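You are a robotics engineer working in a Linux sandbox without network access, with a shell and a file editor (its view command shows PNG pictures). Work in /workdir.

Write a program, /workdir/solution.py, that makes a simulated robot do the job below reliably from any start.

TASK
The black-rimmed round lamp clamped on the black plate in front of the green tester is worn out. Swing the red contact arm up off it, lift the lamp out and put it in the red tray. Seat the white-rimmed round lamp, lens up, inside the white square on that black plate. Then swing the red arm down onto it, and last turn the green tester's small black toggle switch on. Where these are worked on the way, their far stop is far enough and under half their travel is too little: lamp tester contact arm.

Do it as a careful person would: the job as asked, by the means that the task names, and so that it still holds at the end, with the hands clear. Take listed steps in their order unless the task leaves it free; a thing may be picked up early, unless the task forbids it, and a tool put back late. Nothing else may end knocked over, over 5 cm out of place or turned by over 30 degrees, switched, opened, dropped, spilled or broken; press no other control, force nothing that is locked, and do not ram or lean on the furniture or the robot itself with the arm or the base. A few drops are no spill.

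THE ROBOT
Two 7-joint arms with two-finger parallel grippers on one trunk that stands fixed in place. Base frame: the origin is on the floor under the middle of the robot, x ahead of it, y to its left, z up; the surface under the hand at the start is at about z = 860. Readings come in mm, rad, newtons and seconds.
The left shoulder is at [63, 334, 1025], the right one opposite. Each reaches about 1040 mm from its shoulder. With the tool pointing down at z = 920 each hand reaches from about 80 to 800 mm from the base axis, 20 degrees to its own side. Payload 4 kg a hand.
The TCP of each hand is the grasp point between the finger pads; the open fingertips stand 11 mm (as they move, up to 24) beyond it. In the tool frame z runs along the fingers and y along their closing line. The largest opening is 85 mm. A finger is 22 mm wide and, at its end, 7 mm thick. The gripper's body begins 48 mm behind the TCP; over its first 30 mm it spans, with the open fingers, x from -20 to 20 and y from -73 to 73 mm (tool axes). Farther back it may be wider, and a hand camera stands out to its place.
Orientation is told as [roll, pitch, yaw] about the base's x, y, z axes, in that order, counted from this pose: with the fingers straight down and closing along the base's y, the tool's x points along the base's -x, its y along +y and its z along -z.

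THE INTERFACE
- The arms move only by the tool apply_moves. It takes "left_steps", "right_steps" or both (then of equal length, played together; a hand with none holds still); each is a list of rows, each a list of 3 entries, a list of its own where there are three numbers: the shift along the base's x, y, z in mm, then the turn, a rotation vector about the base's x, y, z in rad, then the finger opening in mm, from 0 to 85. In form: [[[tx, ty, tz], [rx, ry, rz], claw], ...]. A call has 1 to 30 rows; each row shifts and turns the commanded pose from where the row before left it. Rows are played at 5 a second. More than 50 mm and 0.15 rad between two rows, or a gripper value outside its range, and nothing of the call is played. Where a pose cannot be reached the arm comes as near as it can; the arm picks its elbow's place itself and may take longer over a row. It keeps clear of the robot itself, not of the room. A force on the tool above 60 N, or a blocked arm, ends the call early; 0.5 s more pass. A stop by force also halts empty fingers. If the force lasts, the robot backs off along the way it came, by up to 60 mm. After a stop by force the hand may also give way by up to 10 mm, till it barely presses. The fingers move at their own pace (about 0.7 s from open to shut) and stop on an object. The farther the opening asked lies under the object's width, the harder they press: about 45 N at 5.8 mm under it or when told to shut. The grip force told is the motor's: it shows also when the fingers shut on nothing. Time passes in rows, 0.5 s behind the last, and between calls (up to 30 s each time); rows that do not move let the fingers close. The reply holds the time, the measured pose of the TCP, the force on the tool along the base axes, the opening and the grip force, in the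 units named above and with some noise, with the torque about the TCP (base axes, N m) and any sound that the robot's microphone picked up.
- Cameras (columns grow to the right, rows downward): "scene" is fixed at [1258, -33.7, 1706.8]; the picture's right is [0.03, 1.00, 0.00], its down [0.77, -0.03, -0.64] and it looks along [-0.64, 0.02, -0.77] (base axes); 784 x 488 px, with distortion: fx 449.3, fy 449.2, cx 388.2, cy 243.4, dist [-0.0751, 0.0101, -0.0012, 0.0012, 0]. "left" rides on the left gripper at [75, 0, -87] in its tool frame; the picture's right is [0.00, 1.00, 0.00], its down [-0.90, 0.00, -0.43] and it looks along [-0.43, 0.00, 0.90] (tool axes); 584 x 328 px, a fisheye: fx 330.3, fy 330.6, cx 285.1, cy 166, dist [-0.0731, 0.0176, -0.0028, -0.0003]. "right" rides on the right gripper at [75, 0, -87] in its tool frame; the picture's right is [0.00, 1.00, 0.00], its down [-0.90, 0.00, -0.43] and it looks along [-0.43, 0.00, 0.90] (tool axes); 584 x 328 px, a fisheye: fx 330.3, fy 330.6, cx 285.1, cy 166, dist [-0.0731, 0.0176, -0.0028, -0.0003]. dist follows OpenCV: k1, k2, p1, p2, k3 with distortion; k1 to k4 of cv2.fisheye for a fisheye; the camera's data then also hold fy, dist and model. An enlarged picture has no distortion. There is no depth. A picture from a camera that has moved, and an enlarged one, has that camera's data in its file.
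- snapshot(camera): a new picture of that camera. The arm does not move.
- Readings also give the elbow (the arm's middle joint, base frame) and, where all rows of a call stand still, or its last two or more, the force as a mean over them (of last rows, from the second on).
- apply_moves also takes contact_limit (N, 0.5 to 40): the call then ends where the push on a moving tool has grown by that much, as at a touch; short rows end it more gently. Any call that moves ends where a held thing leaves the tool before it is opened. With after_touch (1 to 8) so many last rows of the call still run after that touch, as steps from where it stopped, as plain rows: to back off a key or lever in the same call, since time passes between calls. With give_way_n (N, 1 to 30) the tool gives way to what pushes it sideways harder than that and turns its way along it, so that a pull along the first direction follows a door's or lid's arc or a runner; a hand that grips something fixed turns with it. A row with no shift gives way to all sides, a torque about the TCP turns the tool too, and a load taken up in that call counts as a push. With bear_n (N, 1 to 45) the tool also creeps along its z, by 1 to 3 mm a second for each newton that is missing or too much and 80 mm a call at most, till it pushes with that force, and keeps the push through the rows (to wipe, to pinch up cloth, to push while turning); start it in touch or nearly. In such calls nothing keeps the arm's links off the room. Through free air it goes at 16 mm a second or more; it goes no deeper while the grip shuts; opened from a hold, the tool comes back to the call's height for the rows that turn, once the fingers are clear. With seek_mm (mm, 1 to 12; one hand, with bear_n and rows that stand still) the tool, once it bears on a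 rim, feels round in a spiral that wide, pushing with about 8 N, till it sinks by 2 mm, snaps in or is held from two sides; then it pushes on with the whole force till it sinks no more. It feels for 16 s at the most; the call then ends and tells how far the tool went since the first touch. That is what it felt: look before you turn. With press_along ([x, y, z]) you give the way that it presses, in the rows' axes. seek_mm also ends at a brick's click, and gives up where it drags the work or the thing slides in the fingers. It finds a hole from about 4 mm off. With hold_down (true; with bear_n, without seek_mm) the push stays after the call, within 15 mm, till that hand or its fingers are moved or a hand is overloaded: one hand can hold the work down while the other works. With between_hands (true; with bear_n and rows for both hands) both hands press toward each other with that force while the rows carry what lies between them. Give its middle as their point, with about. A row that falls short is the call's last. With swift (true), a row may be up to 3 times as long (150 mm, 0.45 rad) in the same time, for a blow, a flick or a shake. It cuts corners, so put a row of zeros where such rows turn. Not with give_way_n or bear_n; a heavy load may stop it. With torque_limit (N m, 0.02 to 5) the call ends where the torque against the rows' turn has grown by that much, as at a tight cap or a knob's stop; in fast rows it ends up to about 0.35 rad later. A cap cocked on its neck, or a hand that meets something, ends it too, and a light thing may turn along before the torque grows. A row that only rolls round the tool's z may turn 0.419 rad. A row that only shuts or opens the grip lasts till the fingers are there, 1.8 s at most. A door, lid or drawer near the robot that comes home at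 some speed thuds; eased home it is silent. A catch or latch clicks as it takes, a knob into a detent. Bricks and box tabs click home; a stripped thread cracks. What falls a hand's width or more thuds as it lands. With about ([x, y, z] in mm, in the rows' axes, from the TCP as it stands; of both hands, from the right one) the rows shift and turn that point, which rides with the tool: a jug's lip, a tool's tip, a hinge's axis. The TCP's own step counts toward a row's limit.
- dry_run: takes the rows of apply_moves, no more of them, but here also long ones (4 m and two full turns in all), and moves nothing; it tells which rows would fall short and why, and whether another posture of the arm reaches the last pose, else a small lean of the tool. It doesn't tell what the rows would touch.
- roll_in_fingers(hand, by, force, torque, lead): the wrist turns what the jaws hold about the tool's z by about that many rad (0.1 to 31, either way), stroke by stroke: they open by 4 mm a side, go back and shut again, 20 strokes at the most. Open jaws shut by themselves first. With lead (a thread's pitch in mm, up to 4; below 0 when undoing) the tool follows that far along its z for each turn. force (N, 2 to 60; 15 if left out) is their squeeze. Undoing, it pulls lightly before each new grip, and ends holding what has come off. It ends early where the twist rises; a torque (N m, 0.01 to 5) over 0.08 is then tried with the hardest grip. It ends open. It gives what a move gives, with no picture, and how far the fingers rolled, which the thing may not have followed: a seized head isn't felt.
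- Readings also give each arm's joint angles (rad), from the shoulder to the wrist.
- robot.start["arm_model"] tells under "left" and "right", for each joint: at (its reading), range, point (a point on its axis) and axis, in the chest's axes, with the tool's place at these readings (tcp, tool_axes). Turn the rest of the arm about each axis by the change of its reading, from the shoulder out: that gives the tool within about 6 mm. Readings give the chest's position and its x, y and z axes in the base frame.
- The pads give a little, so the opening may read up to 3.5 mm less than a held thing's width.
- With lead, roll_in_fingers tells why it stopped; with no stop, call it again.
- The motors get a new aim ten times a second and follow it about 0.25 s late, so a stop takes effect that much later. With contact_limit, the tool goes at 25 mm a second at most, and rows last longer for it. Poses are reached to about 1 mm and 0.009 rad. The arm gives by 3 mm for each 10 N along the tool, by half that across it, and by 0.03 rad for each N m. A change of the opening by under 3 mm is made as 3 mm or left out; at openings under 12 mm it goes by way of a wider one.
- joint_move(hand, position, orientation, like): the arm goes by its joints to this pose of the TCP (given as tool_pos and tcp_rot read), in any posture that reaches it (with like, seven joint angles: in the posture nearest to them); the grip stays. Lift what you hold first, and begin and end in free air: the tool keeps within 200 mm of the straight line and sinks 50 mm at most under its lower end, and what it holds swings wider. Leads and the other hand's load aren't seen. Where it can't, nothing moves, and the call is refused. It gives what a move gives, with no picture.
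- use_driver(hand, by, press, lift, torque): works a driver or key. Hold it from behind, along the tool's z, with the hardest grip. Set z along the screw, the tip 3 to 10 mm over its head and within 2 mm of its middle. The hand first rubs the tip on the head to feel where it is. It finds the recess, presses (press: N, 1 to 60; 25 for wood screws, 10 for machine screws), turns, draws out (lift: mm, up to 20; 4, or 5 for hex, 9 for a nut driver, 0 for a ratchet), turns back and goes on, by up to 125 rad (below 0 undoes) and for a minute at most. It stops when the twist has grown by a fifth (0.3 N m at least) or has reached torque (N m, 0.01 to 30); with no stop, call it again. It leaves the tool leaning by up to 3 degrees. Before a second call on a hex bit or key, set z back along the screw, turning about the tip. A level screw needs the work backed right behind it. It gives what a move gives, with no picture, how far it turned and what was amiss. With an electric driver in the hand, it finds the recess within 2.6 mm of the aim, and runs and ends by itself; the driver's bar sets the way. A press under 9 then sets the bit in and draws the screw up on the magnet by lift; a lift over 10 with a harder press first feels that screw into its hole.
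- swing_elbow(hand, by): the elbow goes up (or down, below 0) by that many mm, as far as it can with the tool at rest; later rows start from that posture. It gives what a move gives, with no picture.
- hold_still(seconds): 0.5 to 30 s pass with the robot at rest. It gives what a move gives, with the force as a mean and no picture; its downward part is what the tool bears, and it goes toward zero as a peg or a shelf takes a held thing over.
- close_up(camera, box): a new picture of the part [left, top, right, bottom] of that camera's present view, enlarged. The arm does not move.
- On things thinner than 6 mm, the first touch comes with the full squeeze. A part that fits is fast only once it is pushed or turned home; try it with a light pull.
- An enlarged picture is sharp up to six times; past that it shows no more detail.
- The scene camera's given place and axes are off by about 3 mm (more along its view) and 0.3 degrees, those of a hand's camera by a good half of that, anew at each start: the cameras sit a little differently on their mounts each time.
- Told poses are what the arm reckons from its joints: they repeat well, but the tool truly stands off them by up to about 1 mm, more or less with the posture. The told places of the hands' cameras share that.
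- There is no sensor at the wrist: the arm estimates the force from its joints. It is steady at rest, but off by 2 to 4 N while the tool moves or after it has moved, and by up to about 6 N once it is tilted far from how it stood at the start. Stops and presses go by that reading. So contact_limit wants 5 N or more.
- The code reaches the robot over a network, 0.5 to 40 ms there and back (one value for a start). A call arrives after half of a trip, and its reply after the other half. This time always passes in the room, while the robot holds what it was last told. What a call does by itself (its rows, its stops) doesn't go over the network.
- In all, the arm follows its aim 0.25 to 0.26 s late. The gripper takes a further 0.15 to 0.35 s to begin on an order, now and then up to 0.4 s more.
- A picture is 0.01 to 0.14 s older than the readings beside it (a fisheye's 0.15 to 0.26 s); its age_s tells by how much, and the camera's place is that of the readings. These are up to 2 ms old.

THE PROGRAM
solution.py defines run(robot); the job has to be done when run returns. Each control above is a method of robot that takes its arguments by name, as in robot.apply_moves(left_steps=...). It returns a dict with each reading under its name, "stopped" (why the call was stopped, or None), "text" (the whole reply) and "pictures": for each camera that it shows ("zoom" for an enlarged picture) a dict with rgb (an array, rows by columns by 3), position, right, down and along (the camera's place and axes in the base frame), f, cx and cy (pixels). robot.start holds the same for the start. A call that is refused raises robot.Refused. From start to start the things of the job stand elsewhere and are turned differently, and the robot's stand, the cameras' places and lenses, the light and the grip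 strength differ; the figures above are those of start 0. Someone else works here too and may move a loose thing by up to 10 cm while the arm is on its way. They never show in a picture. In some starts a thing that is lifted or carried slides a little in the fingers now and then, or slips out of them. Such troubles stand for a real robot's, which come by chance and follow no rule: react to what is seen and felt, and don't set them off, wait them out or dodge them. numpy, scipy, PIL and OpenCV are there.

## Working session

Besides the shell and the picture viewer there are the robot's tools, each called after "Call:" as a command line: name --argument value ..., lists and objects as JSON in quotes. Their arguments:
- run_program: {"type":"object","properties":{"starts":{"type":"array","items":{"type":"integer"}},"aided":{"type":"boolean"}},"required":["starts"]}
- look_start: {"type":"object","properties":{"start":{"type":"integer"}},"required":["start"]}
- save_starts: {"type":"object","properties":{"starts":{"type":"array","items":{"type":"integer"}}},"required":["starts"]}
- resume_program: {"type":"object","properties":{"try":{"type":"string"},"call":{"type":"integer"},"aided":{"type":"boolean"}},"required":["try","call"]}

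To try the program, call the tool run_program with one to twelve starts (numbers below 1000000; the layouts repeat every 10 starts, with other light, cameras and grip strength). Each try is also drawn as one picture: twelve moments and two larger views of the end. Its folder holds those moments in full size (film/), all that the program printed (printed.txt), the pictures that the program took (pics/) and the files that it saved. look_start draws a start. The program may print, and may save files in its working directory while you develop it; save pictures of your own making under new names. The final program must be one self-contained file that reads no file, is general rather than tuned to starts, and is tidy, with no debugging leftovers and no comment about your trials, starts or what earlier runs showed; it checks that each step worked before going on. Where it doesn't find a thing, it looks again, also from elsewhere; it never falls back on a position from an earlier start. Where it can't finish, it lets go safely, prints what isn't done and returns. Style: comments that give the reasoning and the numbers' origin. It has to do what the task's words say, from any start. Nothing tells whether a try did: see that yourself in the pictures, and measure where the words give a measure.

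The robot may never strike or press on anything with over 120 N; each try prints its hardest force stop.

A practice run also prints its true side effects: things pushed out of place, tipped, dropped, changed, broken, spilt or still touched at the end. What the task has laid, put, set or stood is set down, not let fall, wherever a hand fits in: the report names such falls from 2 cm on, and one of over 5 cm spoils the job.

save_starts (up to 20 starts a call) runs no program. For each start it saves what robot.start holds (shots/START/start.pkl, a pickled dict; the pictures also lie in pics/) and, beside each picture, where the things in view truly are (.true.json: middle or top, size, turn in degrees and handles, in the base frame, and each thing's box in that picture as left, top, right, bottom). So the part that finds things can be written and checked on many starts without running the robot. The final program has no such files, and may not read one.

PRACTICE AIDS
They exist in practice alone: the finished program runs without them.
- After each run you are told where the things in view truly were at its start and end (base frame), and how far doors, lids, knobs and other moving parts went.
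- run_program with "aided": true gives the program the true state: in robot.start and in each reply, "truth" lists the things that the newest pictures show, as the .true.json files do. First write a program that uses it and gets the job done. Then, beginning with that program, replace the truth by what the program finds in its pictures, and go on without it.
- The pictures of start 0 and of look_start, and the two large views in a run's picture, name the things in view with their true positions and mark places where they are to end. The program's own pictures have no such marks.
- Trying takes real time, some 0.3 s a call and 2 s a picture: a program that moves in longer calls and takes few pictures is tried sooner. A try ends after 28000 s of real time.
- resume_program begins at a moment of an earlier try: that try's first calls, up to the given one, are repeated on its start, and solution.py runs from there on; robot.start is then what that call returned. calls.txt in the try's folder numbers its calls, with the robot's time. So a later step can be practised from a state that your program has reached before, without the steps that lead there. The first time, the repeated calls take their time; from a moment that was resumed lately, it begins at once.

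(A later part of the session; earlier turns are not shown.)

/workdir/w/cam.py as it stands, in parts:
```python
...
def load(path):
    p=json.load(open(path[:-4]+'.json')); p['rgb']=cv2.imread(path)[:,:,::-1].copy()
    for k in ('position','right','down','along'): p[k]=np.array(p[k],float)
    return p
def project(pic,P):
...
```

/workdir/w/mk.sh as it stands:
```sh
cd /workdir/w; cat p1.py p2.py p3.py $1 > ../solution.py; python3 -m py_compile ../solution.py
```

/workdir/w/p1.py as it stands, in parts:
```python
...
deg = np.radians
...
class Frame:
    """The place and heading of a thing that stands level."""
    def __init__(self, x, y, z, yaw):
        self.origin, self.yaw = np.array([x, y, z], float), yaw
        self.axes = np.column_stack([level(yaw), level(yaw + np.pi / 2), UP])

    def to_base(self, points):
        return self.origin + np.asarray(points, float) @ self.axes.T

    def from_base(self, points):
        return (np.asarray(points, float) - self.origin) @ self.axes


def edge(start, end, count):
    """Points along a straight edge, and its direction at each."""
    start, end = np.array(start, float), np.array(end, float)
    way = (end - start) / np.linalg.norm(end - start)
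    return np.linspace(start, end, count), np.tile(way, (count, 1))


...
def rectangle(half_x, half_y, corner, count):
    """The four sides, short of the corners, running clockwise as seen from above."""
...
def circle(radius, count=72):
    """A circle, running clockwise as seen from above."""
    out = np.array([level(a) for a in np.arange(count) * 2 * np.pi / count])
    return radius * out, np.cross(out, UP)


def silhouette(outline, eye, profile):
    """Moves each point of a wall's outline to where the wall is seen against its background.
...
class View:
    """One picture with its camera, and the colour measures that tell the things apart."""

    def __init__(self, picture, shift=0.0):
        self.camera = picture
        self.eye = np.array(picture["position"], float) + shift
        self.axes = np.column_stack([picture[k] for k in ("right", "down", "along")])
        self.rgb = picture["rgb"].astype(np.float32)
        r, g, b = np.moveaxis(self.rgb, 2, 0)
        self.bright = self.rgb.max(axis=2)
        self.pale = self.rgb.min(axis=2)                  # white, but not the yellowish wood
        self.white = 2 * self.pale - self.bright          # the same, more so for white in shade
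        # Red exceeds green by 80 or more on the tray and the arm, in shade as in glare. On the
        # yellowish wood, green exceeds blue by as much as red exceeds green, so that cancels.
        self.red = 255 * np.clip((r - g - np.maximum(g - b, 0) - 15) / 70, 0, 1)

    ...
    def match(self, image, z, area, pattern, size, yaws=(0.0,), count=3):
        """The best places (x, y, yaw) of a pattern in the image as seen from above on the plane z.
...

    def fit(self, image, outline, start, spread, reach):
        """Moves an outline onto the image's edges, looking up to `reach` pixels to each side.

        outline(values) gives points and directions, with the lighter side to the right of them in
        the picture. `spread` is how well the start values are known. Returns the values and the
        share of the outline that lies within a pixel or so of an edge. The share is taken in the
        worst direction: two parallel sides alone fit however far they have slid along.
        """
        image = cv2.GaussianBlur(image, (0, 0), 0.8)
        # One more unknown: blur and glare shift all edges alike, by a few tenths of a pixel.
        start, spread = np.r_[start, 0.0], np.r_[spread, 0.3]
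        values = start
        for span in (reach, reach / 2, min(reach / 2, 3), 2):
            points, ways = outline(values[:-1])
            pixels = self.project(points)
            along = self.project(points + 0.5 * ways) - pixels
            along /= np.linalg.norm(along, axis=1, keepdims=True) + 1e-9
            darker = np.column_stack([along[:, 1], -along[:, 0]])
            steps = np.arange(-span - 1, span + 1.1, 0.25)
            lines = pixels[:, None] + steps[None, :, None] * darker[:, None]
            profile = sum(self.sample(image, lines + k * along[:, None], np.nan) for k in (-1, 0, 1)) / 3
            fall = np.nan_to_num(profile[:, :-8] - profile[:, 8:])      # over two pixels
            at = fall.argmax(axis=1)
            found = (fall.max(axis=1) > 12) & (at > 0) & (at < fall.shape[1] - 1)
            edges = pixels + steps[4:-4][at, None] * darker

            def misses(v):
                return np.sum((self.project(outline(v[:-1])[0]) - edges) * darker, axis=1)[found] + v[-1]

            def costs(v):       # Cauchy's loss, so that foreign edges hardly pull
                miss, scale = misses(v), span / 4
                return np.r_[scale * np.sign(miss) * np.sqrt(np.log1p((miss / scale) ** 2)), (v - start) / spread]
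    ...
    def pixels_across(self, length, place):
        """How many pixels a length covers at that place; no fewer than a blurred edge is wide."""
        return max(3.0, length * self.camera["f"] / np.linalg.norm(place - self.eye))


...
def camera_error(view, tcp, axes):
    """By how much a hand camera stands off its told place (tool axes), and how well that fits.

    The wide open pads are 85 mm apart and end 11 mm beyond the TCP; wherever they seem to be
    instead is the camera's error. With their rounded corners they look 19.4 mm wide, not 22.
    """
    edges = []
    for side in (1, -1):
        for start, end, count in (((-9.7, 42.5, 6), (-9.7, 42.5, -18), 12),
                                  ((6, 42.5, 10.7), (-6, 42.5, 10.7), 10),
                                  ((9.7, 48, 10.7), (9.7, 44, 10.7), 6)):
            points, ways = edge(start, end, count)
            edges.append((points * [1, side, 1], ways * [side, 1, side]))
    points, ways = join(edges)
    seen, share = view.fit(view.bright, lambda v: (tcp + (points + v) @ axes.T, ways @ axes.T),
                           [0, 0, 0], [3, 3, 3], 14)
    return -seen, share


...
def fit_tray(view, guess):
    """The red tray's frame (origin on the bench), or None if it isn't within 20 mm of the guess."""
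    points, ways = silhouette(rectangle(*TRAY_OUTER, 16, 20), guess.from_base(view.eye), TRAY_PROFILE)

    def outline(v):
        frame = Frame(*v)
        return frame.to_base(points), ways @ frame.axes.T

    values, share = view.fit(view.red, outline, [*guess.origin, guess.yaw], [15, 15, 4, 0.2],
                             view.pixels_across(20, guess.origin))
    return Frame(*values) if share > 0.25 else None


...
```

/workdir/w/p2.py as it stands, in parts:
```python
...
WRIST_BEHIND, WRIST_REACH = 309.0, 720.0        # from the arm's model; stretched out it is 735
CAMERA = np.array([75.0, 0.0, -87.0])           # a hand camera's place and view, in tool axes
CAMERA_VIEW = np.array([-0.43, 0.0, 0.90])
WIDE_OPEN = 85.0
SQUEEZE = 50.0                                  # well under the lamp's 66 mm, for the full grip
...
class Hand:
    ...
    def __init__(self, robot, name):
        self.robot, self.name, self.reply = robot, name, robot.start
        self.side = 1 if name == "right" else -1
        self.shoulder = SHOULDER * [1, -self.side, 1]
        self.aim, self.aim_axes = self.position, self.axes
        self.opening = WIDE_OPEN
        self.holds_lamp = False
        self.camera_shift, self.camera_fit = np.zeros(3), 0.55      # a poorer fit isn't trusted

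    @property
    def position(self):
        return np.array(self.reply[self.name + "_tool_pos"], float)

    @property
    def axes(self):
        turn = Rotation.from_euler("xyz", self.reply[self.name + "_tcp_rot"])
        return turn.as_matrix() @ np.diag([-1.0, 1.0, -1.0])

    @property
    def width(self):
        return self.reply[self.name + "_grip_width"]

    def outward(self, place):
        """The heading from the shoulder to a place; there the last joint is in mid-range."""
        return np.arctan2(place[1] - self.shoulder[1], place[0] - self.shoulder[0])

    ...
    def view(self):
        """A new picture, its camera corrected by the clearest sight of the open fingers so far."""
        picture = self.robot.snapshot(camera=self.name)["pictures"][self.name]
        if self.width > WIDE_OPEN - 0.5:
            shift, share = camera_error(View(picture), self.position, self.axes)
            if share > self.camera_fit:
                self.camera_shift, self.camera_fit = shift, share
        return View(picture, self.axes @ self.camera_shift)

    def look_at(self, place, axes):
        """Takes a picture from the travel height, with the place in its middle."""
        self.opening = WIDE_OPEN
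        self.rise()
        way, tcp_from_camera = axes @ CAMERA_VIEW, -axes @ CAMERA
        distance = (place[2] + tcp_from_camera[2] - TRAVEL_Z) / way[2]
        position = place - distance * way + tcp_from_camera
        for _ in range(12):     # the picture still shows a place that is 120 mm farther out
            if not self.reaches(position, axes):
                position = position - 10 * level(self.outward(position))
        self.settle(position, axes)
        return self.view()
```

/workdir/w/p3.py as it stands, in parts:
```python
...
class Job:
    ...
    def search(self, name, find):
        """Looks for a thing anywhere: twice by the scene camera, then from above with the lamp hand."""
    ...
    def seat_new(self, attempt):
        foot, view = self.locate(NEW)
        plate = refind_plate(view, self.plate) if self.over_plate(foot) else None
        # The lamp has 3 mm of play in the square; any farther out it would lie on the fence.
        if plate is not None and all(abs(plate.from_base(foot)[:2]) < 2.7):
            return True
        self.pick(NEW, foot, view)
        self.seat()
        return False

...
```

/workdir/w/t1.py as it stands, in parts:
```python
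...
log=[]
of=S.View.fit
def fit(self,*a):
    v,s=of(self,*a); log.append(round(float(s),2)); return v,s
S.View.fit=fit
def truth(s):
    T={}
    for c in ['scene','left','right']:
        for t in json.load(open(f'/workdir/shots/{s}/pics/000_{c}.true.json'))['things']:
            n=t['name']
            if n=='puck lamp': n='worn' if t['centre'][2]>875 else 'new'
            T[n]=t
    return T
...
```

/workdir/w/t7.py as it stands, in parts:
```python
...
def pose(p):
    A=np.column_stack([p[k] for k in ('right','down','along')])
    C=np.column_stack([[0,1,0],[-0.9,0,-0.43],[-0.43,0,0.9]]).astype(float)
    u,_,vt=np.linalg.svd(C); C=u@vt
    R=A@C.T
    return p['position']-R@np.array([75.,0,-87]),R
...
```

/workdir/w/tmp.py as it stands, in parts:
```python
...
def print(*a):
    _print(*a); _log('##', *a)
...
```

View /workdir/w/a.png

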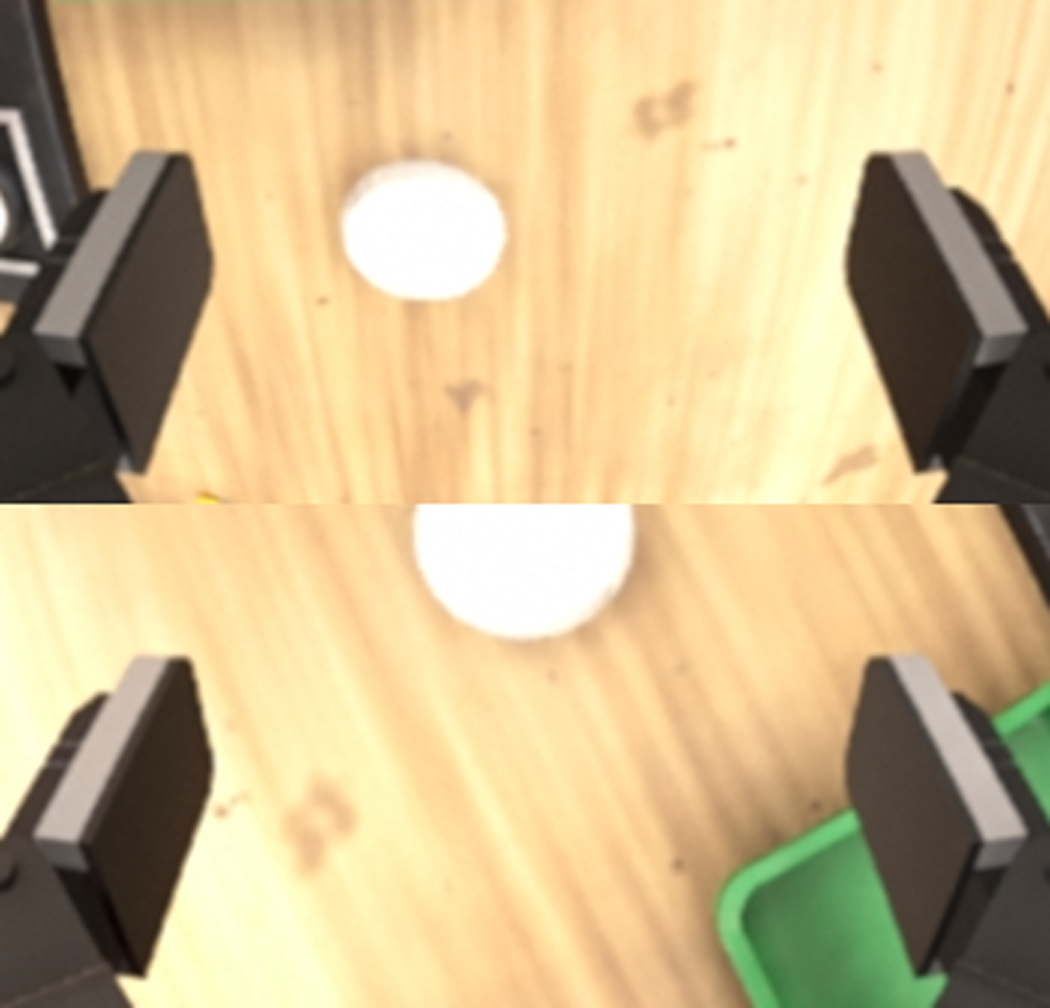

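```bash
cd /workdir; head -8 runs/016_start29/log.txt | cut -c1-200; head -5 runs/016_start29/calls.txt | cut -c1-300; ls runs/016_start29; python3 - <<'P'
import pickle,sys,numpy as np
sys.path.insert(0,'w')
from scipy.spatial.transform import Rotation as R
np.set_printoptions(precision=2,suppress=True)
for s in range(20):
    d=pickle.load(open(f'shots/{s}/start.pkl','rb'))
    o=[]
    for h in ('left','right'):
        A=R.from_euler('xyz',d[h+'_tcp_rot']).as_matrix()@np.diag([-1.,1,-1]); p=d['pictures'][h]
        o+= [A.T@(np.array(p['position'])-d[h+'_tool_pos']), A.T@np.array(p['along'])*100, A.T@np.array(p['right'])*100]
    if s<10: print(s,*o)
P
```

```text
1 carry_out>prepare>view snapshot {'camera': 'left'}
    camera_error (array([ 0.8, -1.2, -1. ]), np.float64(0.9999999365176637))
2 carry_out>prepare>park l [ 462.9  304.  1150.1] [-4.3  0. ] F [ 1.5 -2.6  0.2] w 85.2 0.0   [0.105, 0.215, 0.061, 1.279, -0.014, 1.648, 0.028]
3 carry_out>prepare>view snapshot {'camera': 'right'}
    camera_error (array([ 1.6, -1.7,  1.2]), np.float64(0.8099137635249439))
4 carry_out>prepare>park r [ 463.  -304.1 1149.3] [4.5 0.2] F [-0.1 -0.3 -1.7] w 85.2 0.0   [0.099, 0.213, 0.054, 1.285, -0.014, 1.641, 0.033]
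5 carry_out>prepare>search>park l [ 463.   304.  1150.1] [-4.4 -0. ] F [ 0.4 -0.2  0.4] w 85.2 0.0   [0.061, 0.216, 0.0, 1.278, -0.002, 1.648, 0.016]
6 carry_out>prepare>search>scene snapshot {'camera': 'scene'}
1 0.1 s snapshot
2 7.9 s joint_move
3 8.0 s snapshot
4 15.2 s joint_move
5 15.9 s joint_move
calls.txt
film
film.png
log.txt
pics
printed.txt
solution.py
0 [ 75.23   0.2  -87.15] [-42.92  -0.21  90.32] [  0.   100.     0.24] [ 75.87   0.5  -87.05] [-43.03  -0.15  90.27] [  0.02 100.     0.17]
1 [ 74.8   -0.27 -87.1 ] [-43.     0.    90.28] [ -0.08 100.    -0.03] [ 75.1   -1.45 -86.8 ] [-43.13   0.11  90.22] [  0.05 100.    -0.1 ]
2 [ 74.8   0.4 -87.1] [-43.24  -0.02  90.16] [ -0.11 100.    -0.03] [ 74.03   0.24 -87.05] [-43.11   0.1   90.24] [  0.06 100.    -0.06]
3 [ 75.27  -0.75 -87.15] [-43.08  -0.14  90.25] [ -0.07 100.     0.13] [ 75.84  -0.53 -87.23] [-43.1   -0.33  90.23] [ -0.06 100.     0.34]
4 [ 75.43  -0.2  -87.35] [-43.01   0.02  90.28] [ -0.02 100.    -0.03] [ 76.3   0.2 -87.1] [-43.04   0.01  90.27] [ -0.03 100.    -0.02]
5 [ 75.3    0.47 -87.3 ] [-43.06  -0.16  90.25] [  0.05 100.     0.2 ] [ 74.6    0.95 -86.9 ] [-42.97  -0.06  90.3 ] [  0.11 100.     0.13]
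6 [ 74.93   0.4  -87.45] [-43.02  -0.06  90.27] [  0.01 100.     0.08] [ 74.7    0.75 -87.  ] [-43.09  -0.05  90.24] [ -0.01 100.     0.06]
7 [ 74.51  -0.4  -86.97] [-42.9   -0.02  90.32] [  0.   100.     0.03] [ 75.1   -1.15 -86.9 ] [-42.99   0.01  90.28] [  0.03 100.     0.  ]
8 [ 75.43   0.05 -87.45] [-43.12  -0.    90.23] [  0.01 100.     0.02] [ 76.1    0.45 -87.1 ] [-43.16   0.01  90.21] [ -0.11 100.    -0.07]
9 [ 74.7   0.  -87.1] [-43.06  -0.01  90.26] [ -0.03 100.    -0.01] [ 74.2   -0.95 -87.2 ] [-43.06   0.14  90.25] [  0.13 100.    -0.08]
```

```bash
cd /workdir; cat > w/t12.py <<'P'
import sys,re,glob,json,numpy as np
sys.path.insert(0,'/workdir/w')
import p1 as S
np.set_printoptions(precision=1,suppress=True,linewidth=200)
for d in sys.argv[1:]:
    L=open(f'runs/{d}/log.txt').read().split('\n'); pics=sorted(f for f in glob.glob(f'runs/{d}/pics/*left.json') if '000_' not in f); k=0; pose=None
    for i,l in enumerate(L):
        m=re.match(r'(\d+) (\S+) l \[(.*?)\] \[(.*?)\] F',l)
        if m: pose=np.array(m[3].split(),float), np.radians(np.array(m[4].split(),float))
        if "'camera': 'left'" in l:
            p=json.load(open(pics[k])); k+=1
            if pose is None or '0.9999' not in L[i+1]: continue
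            sh=np.array(re.search(r'\[(.*?)\]',L[i+1])[1].split(','),float)
            y=np.array(p['right']); x=-0.431*np.array(p['along'])-0.9024*np.array(p['down']); z=np.cross(x,y); A=np.column_stack([x,y,z])
            off=A.T@(np.array(p['position'])-pose[0])-[75,0,-87]
            print(d,pics[k-1][-13:-10],'off',off,'shift',sh,'sum',off+sh)
P
python3 w/t12.py 016_start29 016_start27 016_start26 016_start21
```

```text
016_start29 077 off [ 0.1 -0.9 -0.4] shift [ 0.5  0.6 -0.7] sum [ 0.6 -0.3 -1.1]
016_start29 083 off [ 0.2 -0.9 -0.4] shift [ 0.4  0.6 -0.8] sum [ 0.6 -0.3 -1.2]
016_start29 088 off [ 0.1 -0.7 -0.8] shift [ 0.6  0.4 -0.4] sum [ 0.7 -0.3 -1.2]
016_start29 174 off [-0.4 -0.5 -0.5] shift [ 1.   0.1 -0.9] sum [ 0.6 -0.4 -1.4]
016_start27 072 off [ 0.2  0.4 -0.2] shift [-0.3 -1.4 -2.2] sum [-0.1 -1.  -2.4]
016_start27 078 off [-0.1  0.7 -0.3] shift [-0.1 -1.7 -2. ] sum [-0.2 -1.  -2.3]
016_start27 083 off [ 0.1  0.2 -0. ] shift [-0.1 -1.2 -2.4] sum [-0.  -1.  -2.4]
016_start27 165 off [ 0.5 -0.1 -0.2] shift [-0.9 -1.  -1.6] sum [-0.4 -1.1 -1.8]
016_start27 178 off [ 0.5 -0.1 -0.1] shift [-1.  -1.  -1.6] sum [-0.5 -1.1 -1.7]
016_start26 073 off [ 0.2  0.7 -0. ] shift [ 1.7  1.5 -1.8] sum [ 1.9  2.2 -1.8]
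016_start26 079 off [ 0.1  0.5 -0.1] shift [ 1.8  1.6 -1.6] sum [ 1.9  2.1 -1.7]
016_start21 074 off [-0.3 -0.3 -0.2] shift [-1.4  0.3  1.2] sum [-1.7 -0.   1. ]
016_start21 079 off [ 0.  -0.4 -0.1] shift [-1.7  0.3  1.1] sum [-1.7 -0.1  1. ]
016_start21 138 off [-0.  -0.  -0.3] shift [-1.5 -0.   1.2] sum [-1.5 -0.   0.9]
```

```bash
cd /workdir; cat > w/t13.py <<'P'
import sys,re,glob,json,numpy as np
sys.path.insert(0,'/workdir/w')
from t1 import *
from cam import load
def fit_tray(view, guess, sz):
    points, ways = S.silhouette(S.rectangle(*S.TRAY_OUTER, 16, 20), guess.from_base(view.eye), S.TRAY_PROFILE)
    def outline(v):
        frame = S.Frame(*v)
        return frame.to_base(points), ways @ frame.axes.T
    return view.fit(view.red, outline, [*guess.origin, guess.yaw], [15, 15, sz, 0.2], view.pixels_across(20, guess.origin))
rng=np.random.default_rng(0); E={}
for d in sorted(glob.glob('runs/01[2356]_start*')):
    s=int(d.split('start')[1]); T=truth(s%10)['reject tray']; c=np.array(T['centre'])-[0,0,15]
    L=open(f'{d}/log.txt').read().split('\n'); pics=sorted(f for f in glob.glob(f'{d}/pics/*left.png') if '000_' not in f); k=0; sh=np.zeros(3); best=.55
    for i,l in enumerate(L):
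        if "'camera': 'left'" in l:
            f=pics[k]; k+=1
            if 'camera_error' in L[i+1]:
                q=float(re.search(r'float64\((.*?)\)',L[i+1])[1])
                if q>best: best=q; sh=np.array(re.search(r'\[(.*?)\]',L[i+1])[1].split(','),float)
            if 'put_in_tray' not in l: continue
            p=load(f); y=p['right']; x=-0.431*p['along']-0.9024*p['down']; A=np.column_stack([x,y,np.cross(x,y)])
            p['position']=p['position']+A@sh; v=S.View(p)
            row=[]
            for sz in (4,1,0.3):
                w=0;ws=1
                for t in range(8):
                    r=np.random.default_rng(t); g=c+r.uniform(-1,1,3)*[9,9,2]
                    val,share=fit_tray(v,S.Frame(*g,S.deg(T['yaw']+r.uniform(-3,3))),sz)
                    e=np.linalg.norm((val[:3]-c)[:2]); E.setdefault(sz,[]).append((e,share)); w=max(w,e); ws=min(ws,share)
                row.append(f'{w:5.1f}/{ws:.2f}')
            if max(float(r.split('/')[0]) for r in row)>3: print(f[5:],*row)
for sz,e in E.items():
    e=np.array(e); print(sz,np.percentile(e[:,0],[50,90,99,100]),(e[:,1]<=.25).mean(), np.percentile(e[:,1],[1,10,50])*100)
P
python3 w/t13.py
```

```text
012_start11/pics/068_left.png   3.3/0.22   1.4/0.50   2.1/0.32
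012_start6/pics/054_left.png   1.9/0.58   2.1/0.58   3.6/0.48
012_start9/pics/055_left.png   1.6/0.50   1.6/0.50   3.1/0.37
013_start15/pics/061_left.png   2.4/0.65   2.5/0.65   4.7/0.45
013_start18/pics/063_left.png   1.9/0.67   2.0/0.67   4.1/0.45
015_start6/pics/058_left.png   1.9/0.70   2.0/0.70   3.6/0.45
015_start8/pics/103_left.png   0.9/0.65   1.1/0.65   4.2/0.45
016_start23/pics/063_left.png   1.2/0.65   1.3/0.65   3.1/0.45
016_start25/pics/062_left.png   1.5/0.65   1.5/0.65   3.4/0.45
016_start30/pics/062_left.png  15.8/0.30  18.6/0.17   3.3/0.29
4 [ 1.3  2.1 15.6 15.8] 0.0125 [23.2 37.3 57.7]
1 [ 1.3  2.   2.7 18.6] 0.009375 [29.  37.3 57.7]
0.3 [1.4 2.6 4.  4.7] 0.046875 [19.8 34.8 50.2]
```

```bash
cd /workdir; sed -e 's/return view.fit(view.red, outline/image = np.where((view.bright - view.pale < 30) \& (view.bright < 0.85*np.median(view.bright)), np.nan, view.red).astype(np.float32)\n    return view.fit(image, outline/' -e 's/for sz in (4,1,0.3)/for sz in (4,2,1)/' w/t13.py > w/t14.py; python3 w/t14.py
```

```text
012_start11/pics/113_left.png   3.2/0.29   2.6/0.27   1.4/0.45
016_start30/pics/062_left.png  15.9/0.32   3.4/0.27  18.2/0.10
4 [ 1.2  2.  13.4 15.9] 0.0 [32.  37.3 56.4]
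2 [1.2 2.  2.7 3.4] 0.0 [30.9 37.3 56.4]
1 [ 1.3  2.   2.7 18.2] 0.00625 [37.3 37.3 55.2]
```

```bash
cd /workdir; cat > w/t15.py <<'P'
from t1 import *
from cam import load
import cv2
f='/workdir/runs/016_start30/pics/062_left.png'; v=S.View(load(f)); im=cv2.imread(f); r=cv2.cvtColor(v.red.astype(np.uint8),cv2.COLOR_GRAY2BGR)
for F,c in ((S.Frame(931,94,860,S.deg(160)),(255,255,0)),(S.Frame(946.6,96.8,841.1,S.deg(160.5)),(0,200,0)),(S.Frame(937.3,92.5,861.5,S.deg(160.5)),(255,0,255))):
    p,w=S.silhouette(S.rectangle(*S.TRAY_OUTER,16,20),F.from_base(v.eye),S.TRAY_PROFILE)
    for u in v.project(F.to_base(p)):
        for i in (im,r): cv2.circle(i,tuple(u.round().astype(int)),1,c,-1)
cv2.imwrite('/workdir/w/a.png',cv2.resize(np.hstack([im[:,130:440],r[:,130:440]]),None,fx=1.8,fy=1.8))
P
cd w; python3 t15.py
```

```text
(no output)
```

View /workdir/w/a.png

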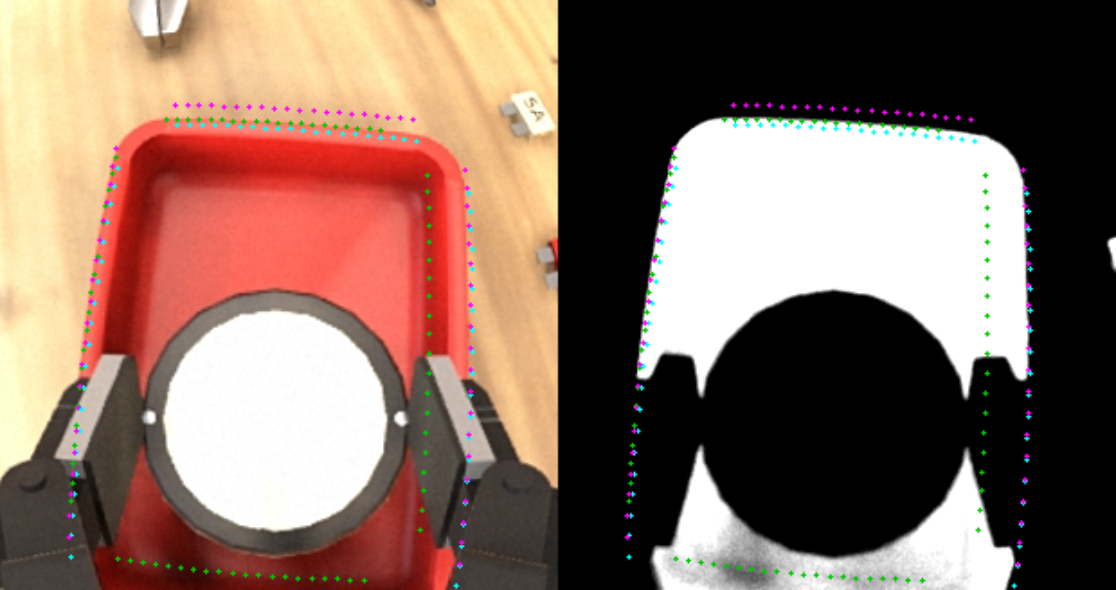

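```bash
cd /workdir; for c in 60 96; do echo contrast $c; sed -e "s/return view.fit(view.red, outline/return view.fit(view.red*12\/$c, outline/" -e 's/for sz in (4,1,0.3)/for sz in (4,2,1)/' w/t13.py > w/t14.py; python3 w/t14.py; done
```

```text
contrast 60
4 [1.2 1.9 2.7 2.7] 0.0 [37.3 37.3 57.7]
2 [1.2 1.9 2.7 2.7] 0.0 [37.3 37.3 57.7]
1 [1.2 2.  2.7 2.7] 0.0 [37.3 37.3 57.7]
contrast 96
4 [1.2 1.9 2.7 2.7] 0.0 [37.3 37.3 57.6]
2 [1.2 1.9 2.7 2.7] 0.0 [37.3 37.3 57.6]
1 [1.3 2.  2.7 2.7] 0.0 [37.3 37.3 57.6]
```

```bash
cd /workdir; python3 - <<'P'
def rep(p,*pairs):
    s=open(p).read()
    for a,b in pairs:
        assert s.count(a)==1,(p,a); s=s.replace(a,b)
    open(p,'w').write(s)
rep('w/p1.py',
("""    def __init__(self, picture, shift=0.0):
        self.camera = picture
        self.eye = np.array(picture["position"], float) + shift
""","""    def __init__(self, picture, eye=None):
        self.camera = picture
        self.eye = np.array(picture["position"] if eye is None else eye, float)
"""),
("def fit(self, image, outline, start, spread, reach):","def fit(self, image, outline, start, spread, reach, contrast=12):"),
("""        the picture. `spread` is how well the start values are known. Returns the values and the
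        share of the outline that lies within a pixel or so of an edge. The share is taken in the
        worst direction: two parallel sides alone fit however far they have slid along.
""","""        the picture. `spread` is how well the start values are known, `contrast` the least fall in
        shade that counts as an edge. Returns the values and the share of the outline that lies
        within a pixel or so of an edge. The share is taken in the worst direction: two parallel
        sides alone fit however far they have slid along.
"""),
("(fall.max(axis=1) > 12)","(fall.max(axis=1) > contrast)"),
("""    values, share = view.fit(view.red, outline, [*guess.origin, guess.yaw], [15, 15, 4, 0.2],
                             view.pixels_across(20, guess.origin))
""","""    # Its edges fall from full red to none; the held lamp's shadow inside it is much softer.
    values, share = view.fit(view.red, outline, [*guess.origin, guess.yaw], [15, 15, 4, 0.2],
                             view.pixels_across(20, guess.origin), contrast=60)
"""),
('"""By how much a hand camera stands off its told place (tool axes), and how well that fits.','"""By how much a hand camera stands off its supposed place (tool axes), and how well that fits.'),
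)
rep('w/p2.py',
("""CAMERA = np.array([75.0, 0.0, -87.0])           # a hand camera's place and view, in tool axes
CAMERA_VIEW = np.array([-0.43, 0.0, 0.90])
""",""),
("""        self.camera_shift, self.camera_fit = np.zeros(3), 0.55      # a poorer fit isn't trusted
""","""        # The camera's place is kept in tool axes: so what it sees is known relative to the fingers.
        picture = robot.start["pictures"][name]
        self.camera_place = self.axes.T @ (picture["position"] - self.position)
        self.camera_view = self.axes.T @ picture["along"]
        self.camera_fit = 0.55      # a poorer fit of the fingers isn't trusted to correct that place
"""),
("""    def outward(self, place):""","""    @property
    def eye(self):
        return self.position + self.axes @ self.camera_place

    def outward(self, place):"""),
("""            shift, share = camera_error(View(picture), self.position, self.axes)
            if share > self.camera_fit:
                self.camera_shift, self.camera_fit = shift, share
        return View(picture, self.axes @ self.camera_shift)
""","""            shift, share = camera_error(View(picture, self.eye), self.position, self.axes)
            if share > self.camera_fit:
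                self.camera_place, self.camera_fit = self.camera_place + shift, share
        return View(picture, self.eye)
"""),
("way, tcp_from_camera = axes @ CAMERA_VIEW, -axes @ CAMERA","way, tcp_from_camera = axes @ self.camera_view, -axes @ self.camera_place"),
)
rep('w/p3.py',
("""        # The lamp has 3 mm of play in the square; any farther out it would lie on the fence.
        if plate is not None and all(abs(plate.from_base(foot)[:2]) < 2.7):
            return True
""","""        if plate is not None:
            # The line of sight to the lamp is surer than its distance, so that line is followed down to
            # the plate. The lamp has 3 mm of play in the square; any farther out it lies on the fence.
            eye, seen = plate.from_base([view.eye, foot])
            if all(abs(eye + (seen - eye) * eye[2] / (eye[2] - seen[2])) < 2.7):
                return True
"""))
P
sh w/mk.sh dbg.py; cd w; python3 t1.py 0 1 2 3 4 5 6 7 8 9 10 11 12 13 14 15 16 17 18 19 | cut -c1-200
```

```text
Traceback (most recent call last):
  File "/workdir/w/t1.py", line 25, in <module>
    y=S.find_tray(v,860.); out+=['T',None if y is None else np.r_[y.origin+[0,0,15]-T['reject tray']['centre'],(np.degrees(y.yaw)-T['reject tray']['yaw']+90)%180-90],log[:]]; log.clear()
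  File "/workdir/w/p1.py", line 397, in find_tray
    tray = fit_tray(view, Frame(x, y, z, yaw))
  File "/workdir/w/p1.py", line 385, in fit_tray
    values, share = view.fit(view.red, outline, [*guess.origin, guess.yaw], [15, 15, 4, 0.2],
                    ~~~~~~~~^^^^^^^^^^^^^^^^^^^^^^^^^^^^^^^^^^^^^^^^^^^^^^^^^^^^^^^^^^^^^^^^^
TypeError: fit() got an unexpected keyword argument 'contrast'
```

```bash
cd /workdir/w; sed -i 's/def fit(self,\*a):/def fit(self,*a,**k):/; s/of(self,\*a)/of(self,*a,**k)/' t1.py; python3 t1.py 0 1 2 3 4 5 6 7 8 9 10 11 12 13 14 15 16 17 18 19 | tr -s ' ' | cut -c1-170
```

```text
0 P [-1.7 -2. 0.3 0.4] [0.94] new [-4.1 -0.2 1.2] [1.0] worn [-3. -2.3 -0.4] [1.0] T [-1.3 -1.1 1.5 0.6] [1.0] 0.66 0.81 3.1
1 P [-12. 5.5 0.1 -0.1] [0.88] new [-12.2 5.5 1.1] [0.7] worn [-15.6 4.8 -1.7] [0.93] T [-8.7 4.3 1.4 -0. ] [1.0] 0.73 0.74 3.0
2 P [-0.8 -5.3 0.4 -0.1] [0.92] new [-1.1 -4.2 1.7] [0.91] worn [-2.2 -4.2 -0.4] [0.95] T [ 0. -4.6 1.3 -0.1] [1.0] 1.0 0.56 3.0
3 P [0.5 1.5 0.6 0.3] [0.92] new [-0.8 1.3 0.7] [1.0] worn [-0.8 -0.2 -0.1] [1.0] T [ 2.1 2.6 3.8 -0.5] [1.0] 0.81 0.81 3.1
4 P [ 5.3 -1.8 -1. -0.2] [0.92] new [ 5.7 -1.4 0.8] [0.7] worn [ 5. -1.6 0.2] [0.82] T [ 7.6 -5.5 4.1 0.2] [1.0] 1.0 0.87 3.0
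5 P [ 0.2 1.6 0.7 -0. ] [0.9] new [0.3 2.1 0.6] [1.0] worn [-0.1 0.5 0. ] [0.95] T [ 2.5 1.9 2. -0.2] [1.0] 0.61 0.94 3.0
6 P [-6.4 -1.6 -0.6 -0. ] [0.94] new [-7.8 -1.5 0.8] [1.0] worn [-8.3 -2.6 -1.6] [1.0] T [-4.7 -1. 2. -0.3] [1.0] 0.87 0.81 3.0
7 P [-0.6 -1.3 -0.9 0.2] [0.94] new [-1.8 -1.3 0.7] [1.0] worn [-2.1 -1.8 -1.3] [1.0] T [-1.1 -1.3 0.3 0.5] [1.0] 0.76 0.81 3.0
8 P [-3.5 -0.3 0.1 0. ] [0.92] new [-4.8 -0.3 1. ] [1.0] worn [-4.1 -1.5 -0.4] [1.0] T [-1.9 0.9 2.8 -0. ] [1.0] 1.0 0.94 3.1
9 P [ 0.6 3.6 -1. 0.2] [0.98] new [-0.7 3.9 0.7] [0.73] worn [-0.2 3.6 -1.3] [1.0] T [ 0.9 2.4 1.4 -0.2] [1.0] 1.0 0.76 3.1
10 P [ 2.8 -2.4 -1.6 0.1] [0.92] new [ 1.4 -2.2 0.9] [1.0] worn [ 1.3 -3.1 -1.9] [0.87] T [ 2.1 -1.5 0.2 0.8] [1.0] 1.0 0.81 3.2
11 P [ 1.5 3.1 -0.2 0.2] [0.88] new [-0.8 4. 0.6] [0.81] worn [-0. 2.2 -1. ] [1.0] T [1. 4. 0.6 0.3] [1.0] 0.61 0.87 3.3
12 P [ 5.5 -6. -3.3 0.2] [0.88] new [ 6.4 -7.1 1.3] [0.87] worn [ 5.8 -6.1 -1.3] [1.0] T [ 5.6 -8.2 0.8 0.5] [1.0] 0.75 0.87 3.0
13 P [ 4.8 0.5 -0.7 -0.1] [0.86] new [ 5.2 -0.2 0.5] [1.0] worn [ 4.8 -0.4 -0.3] [0.89] T [ 5.6 -0.5 1.8 -0.4] [1.0] 0.81 0.81 3.0
14 P [-2.3 -8.7 1.5 -0. ] [0.92] new [-3.7 -9.4 0.8] [1.0] worn [ -4.3 -11.1 -0.5] [1.0] T [ 0.1 -6.8 2.4 0.1] [1.0] 1.0 0.62 3.1
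15 P [-5.3 -0.1 0.4 0. ] [0.96] new [-5.1 0.4 1. ] [1.0] worn [-6.1 -1.5 -0.5] [1.0] T [-2.1 1.2 2.7 -0.1] [1.0] 1.0 0.75 3.1
16 P [ 2.9 4.8 -1.1 -0.2] [0.92] new [3.8 4.8 0.6] [1.0] worn [ 2.3 5.1 -0.3] [0.85] T [ 4.2 2.5 2.4 -0.9] [0.98] 0.73 0.74 3.1
17 P [-2.1 -6.8 0.1 0. ] [0.9] new [-2.6 -6.7 0.6] [1.0] worn [-2.1 -7.3 0.4] [0.9] T [-1.8 -6. 2.1 0.5] [1.0] 0.81 0.95 3.1
18 P [-4.3 3.4 -0.8 0.1] [0.9] new [-4.9 2.5 0.8] [1.0] worn [-4.1 2.6 -0.4] [0.9] T [-5.1 3.1 1.5 -0. ] [1.0] 0.94 0.87 3.2
19 P [-7.7 -2.3 -0. 0.1] [0.94] new [-9.5 -0.6 0.9] [0.97] worn [-9.5 -2.3 -1.1] [1.0] T [-5.6 -0.8 2.7 -0.2] [1.0] 1.0 0.62 3.2
```

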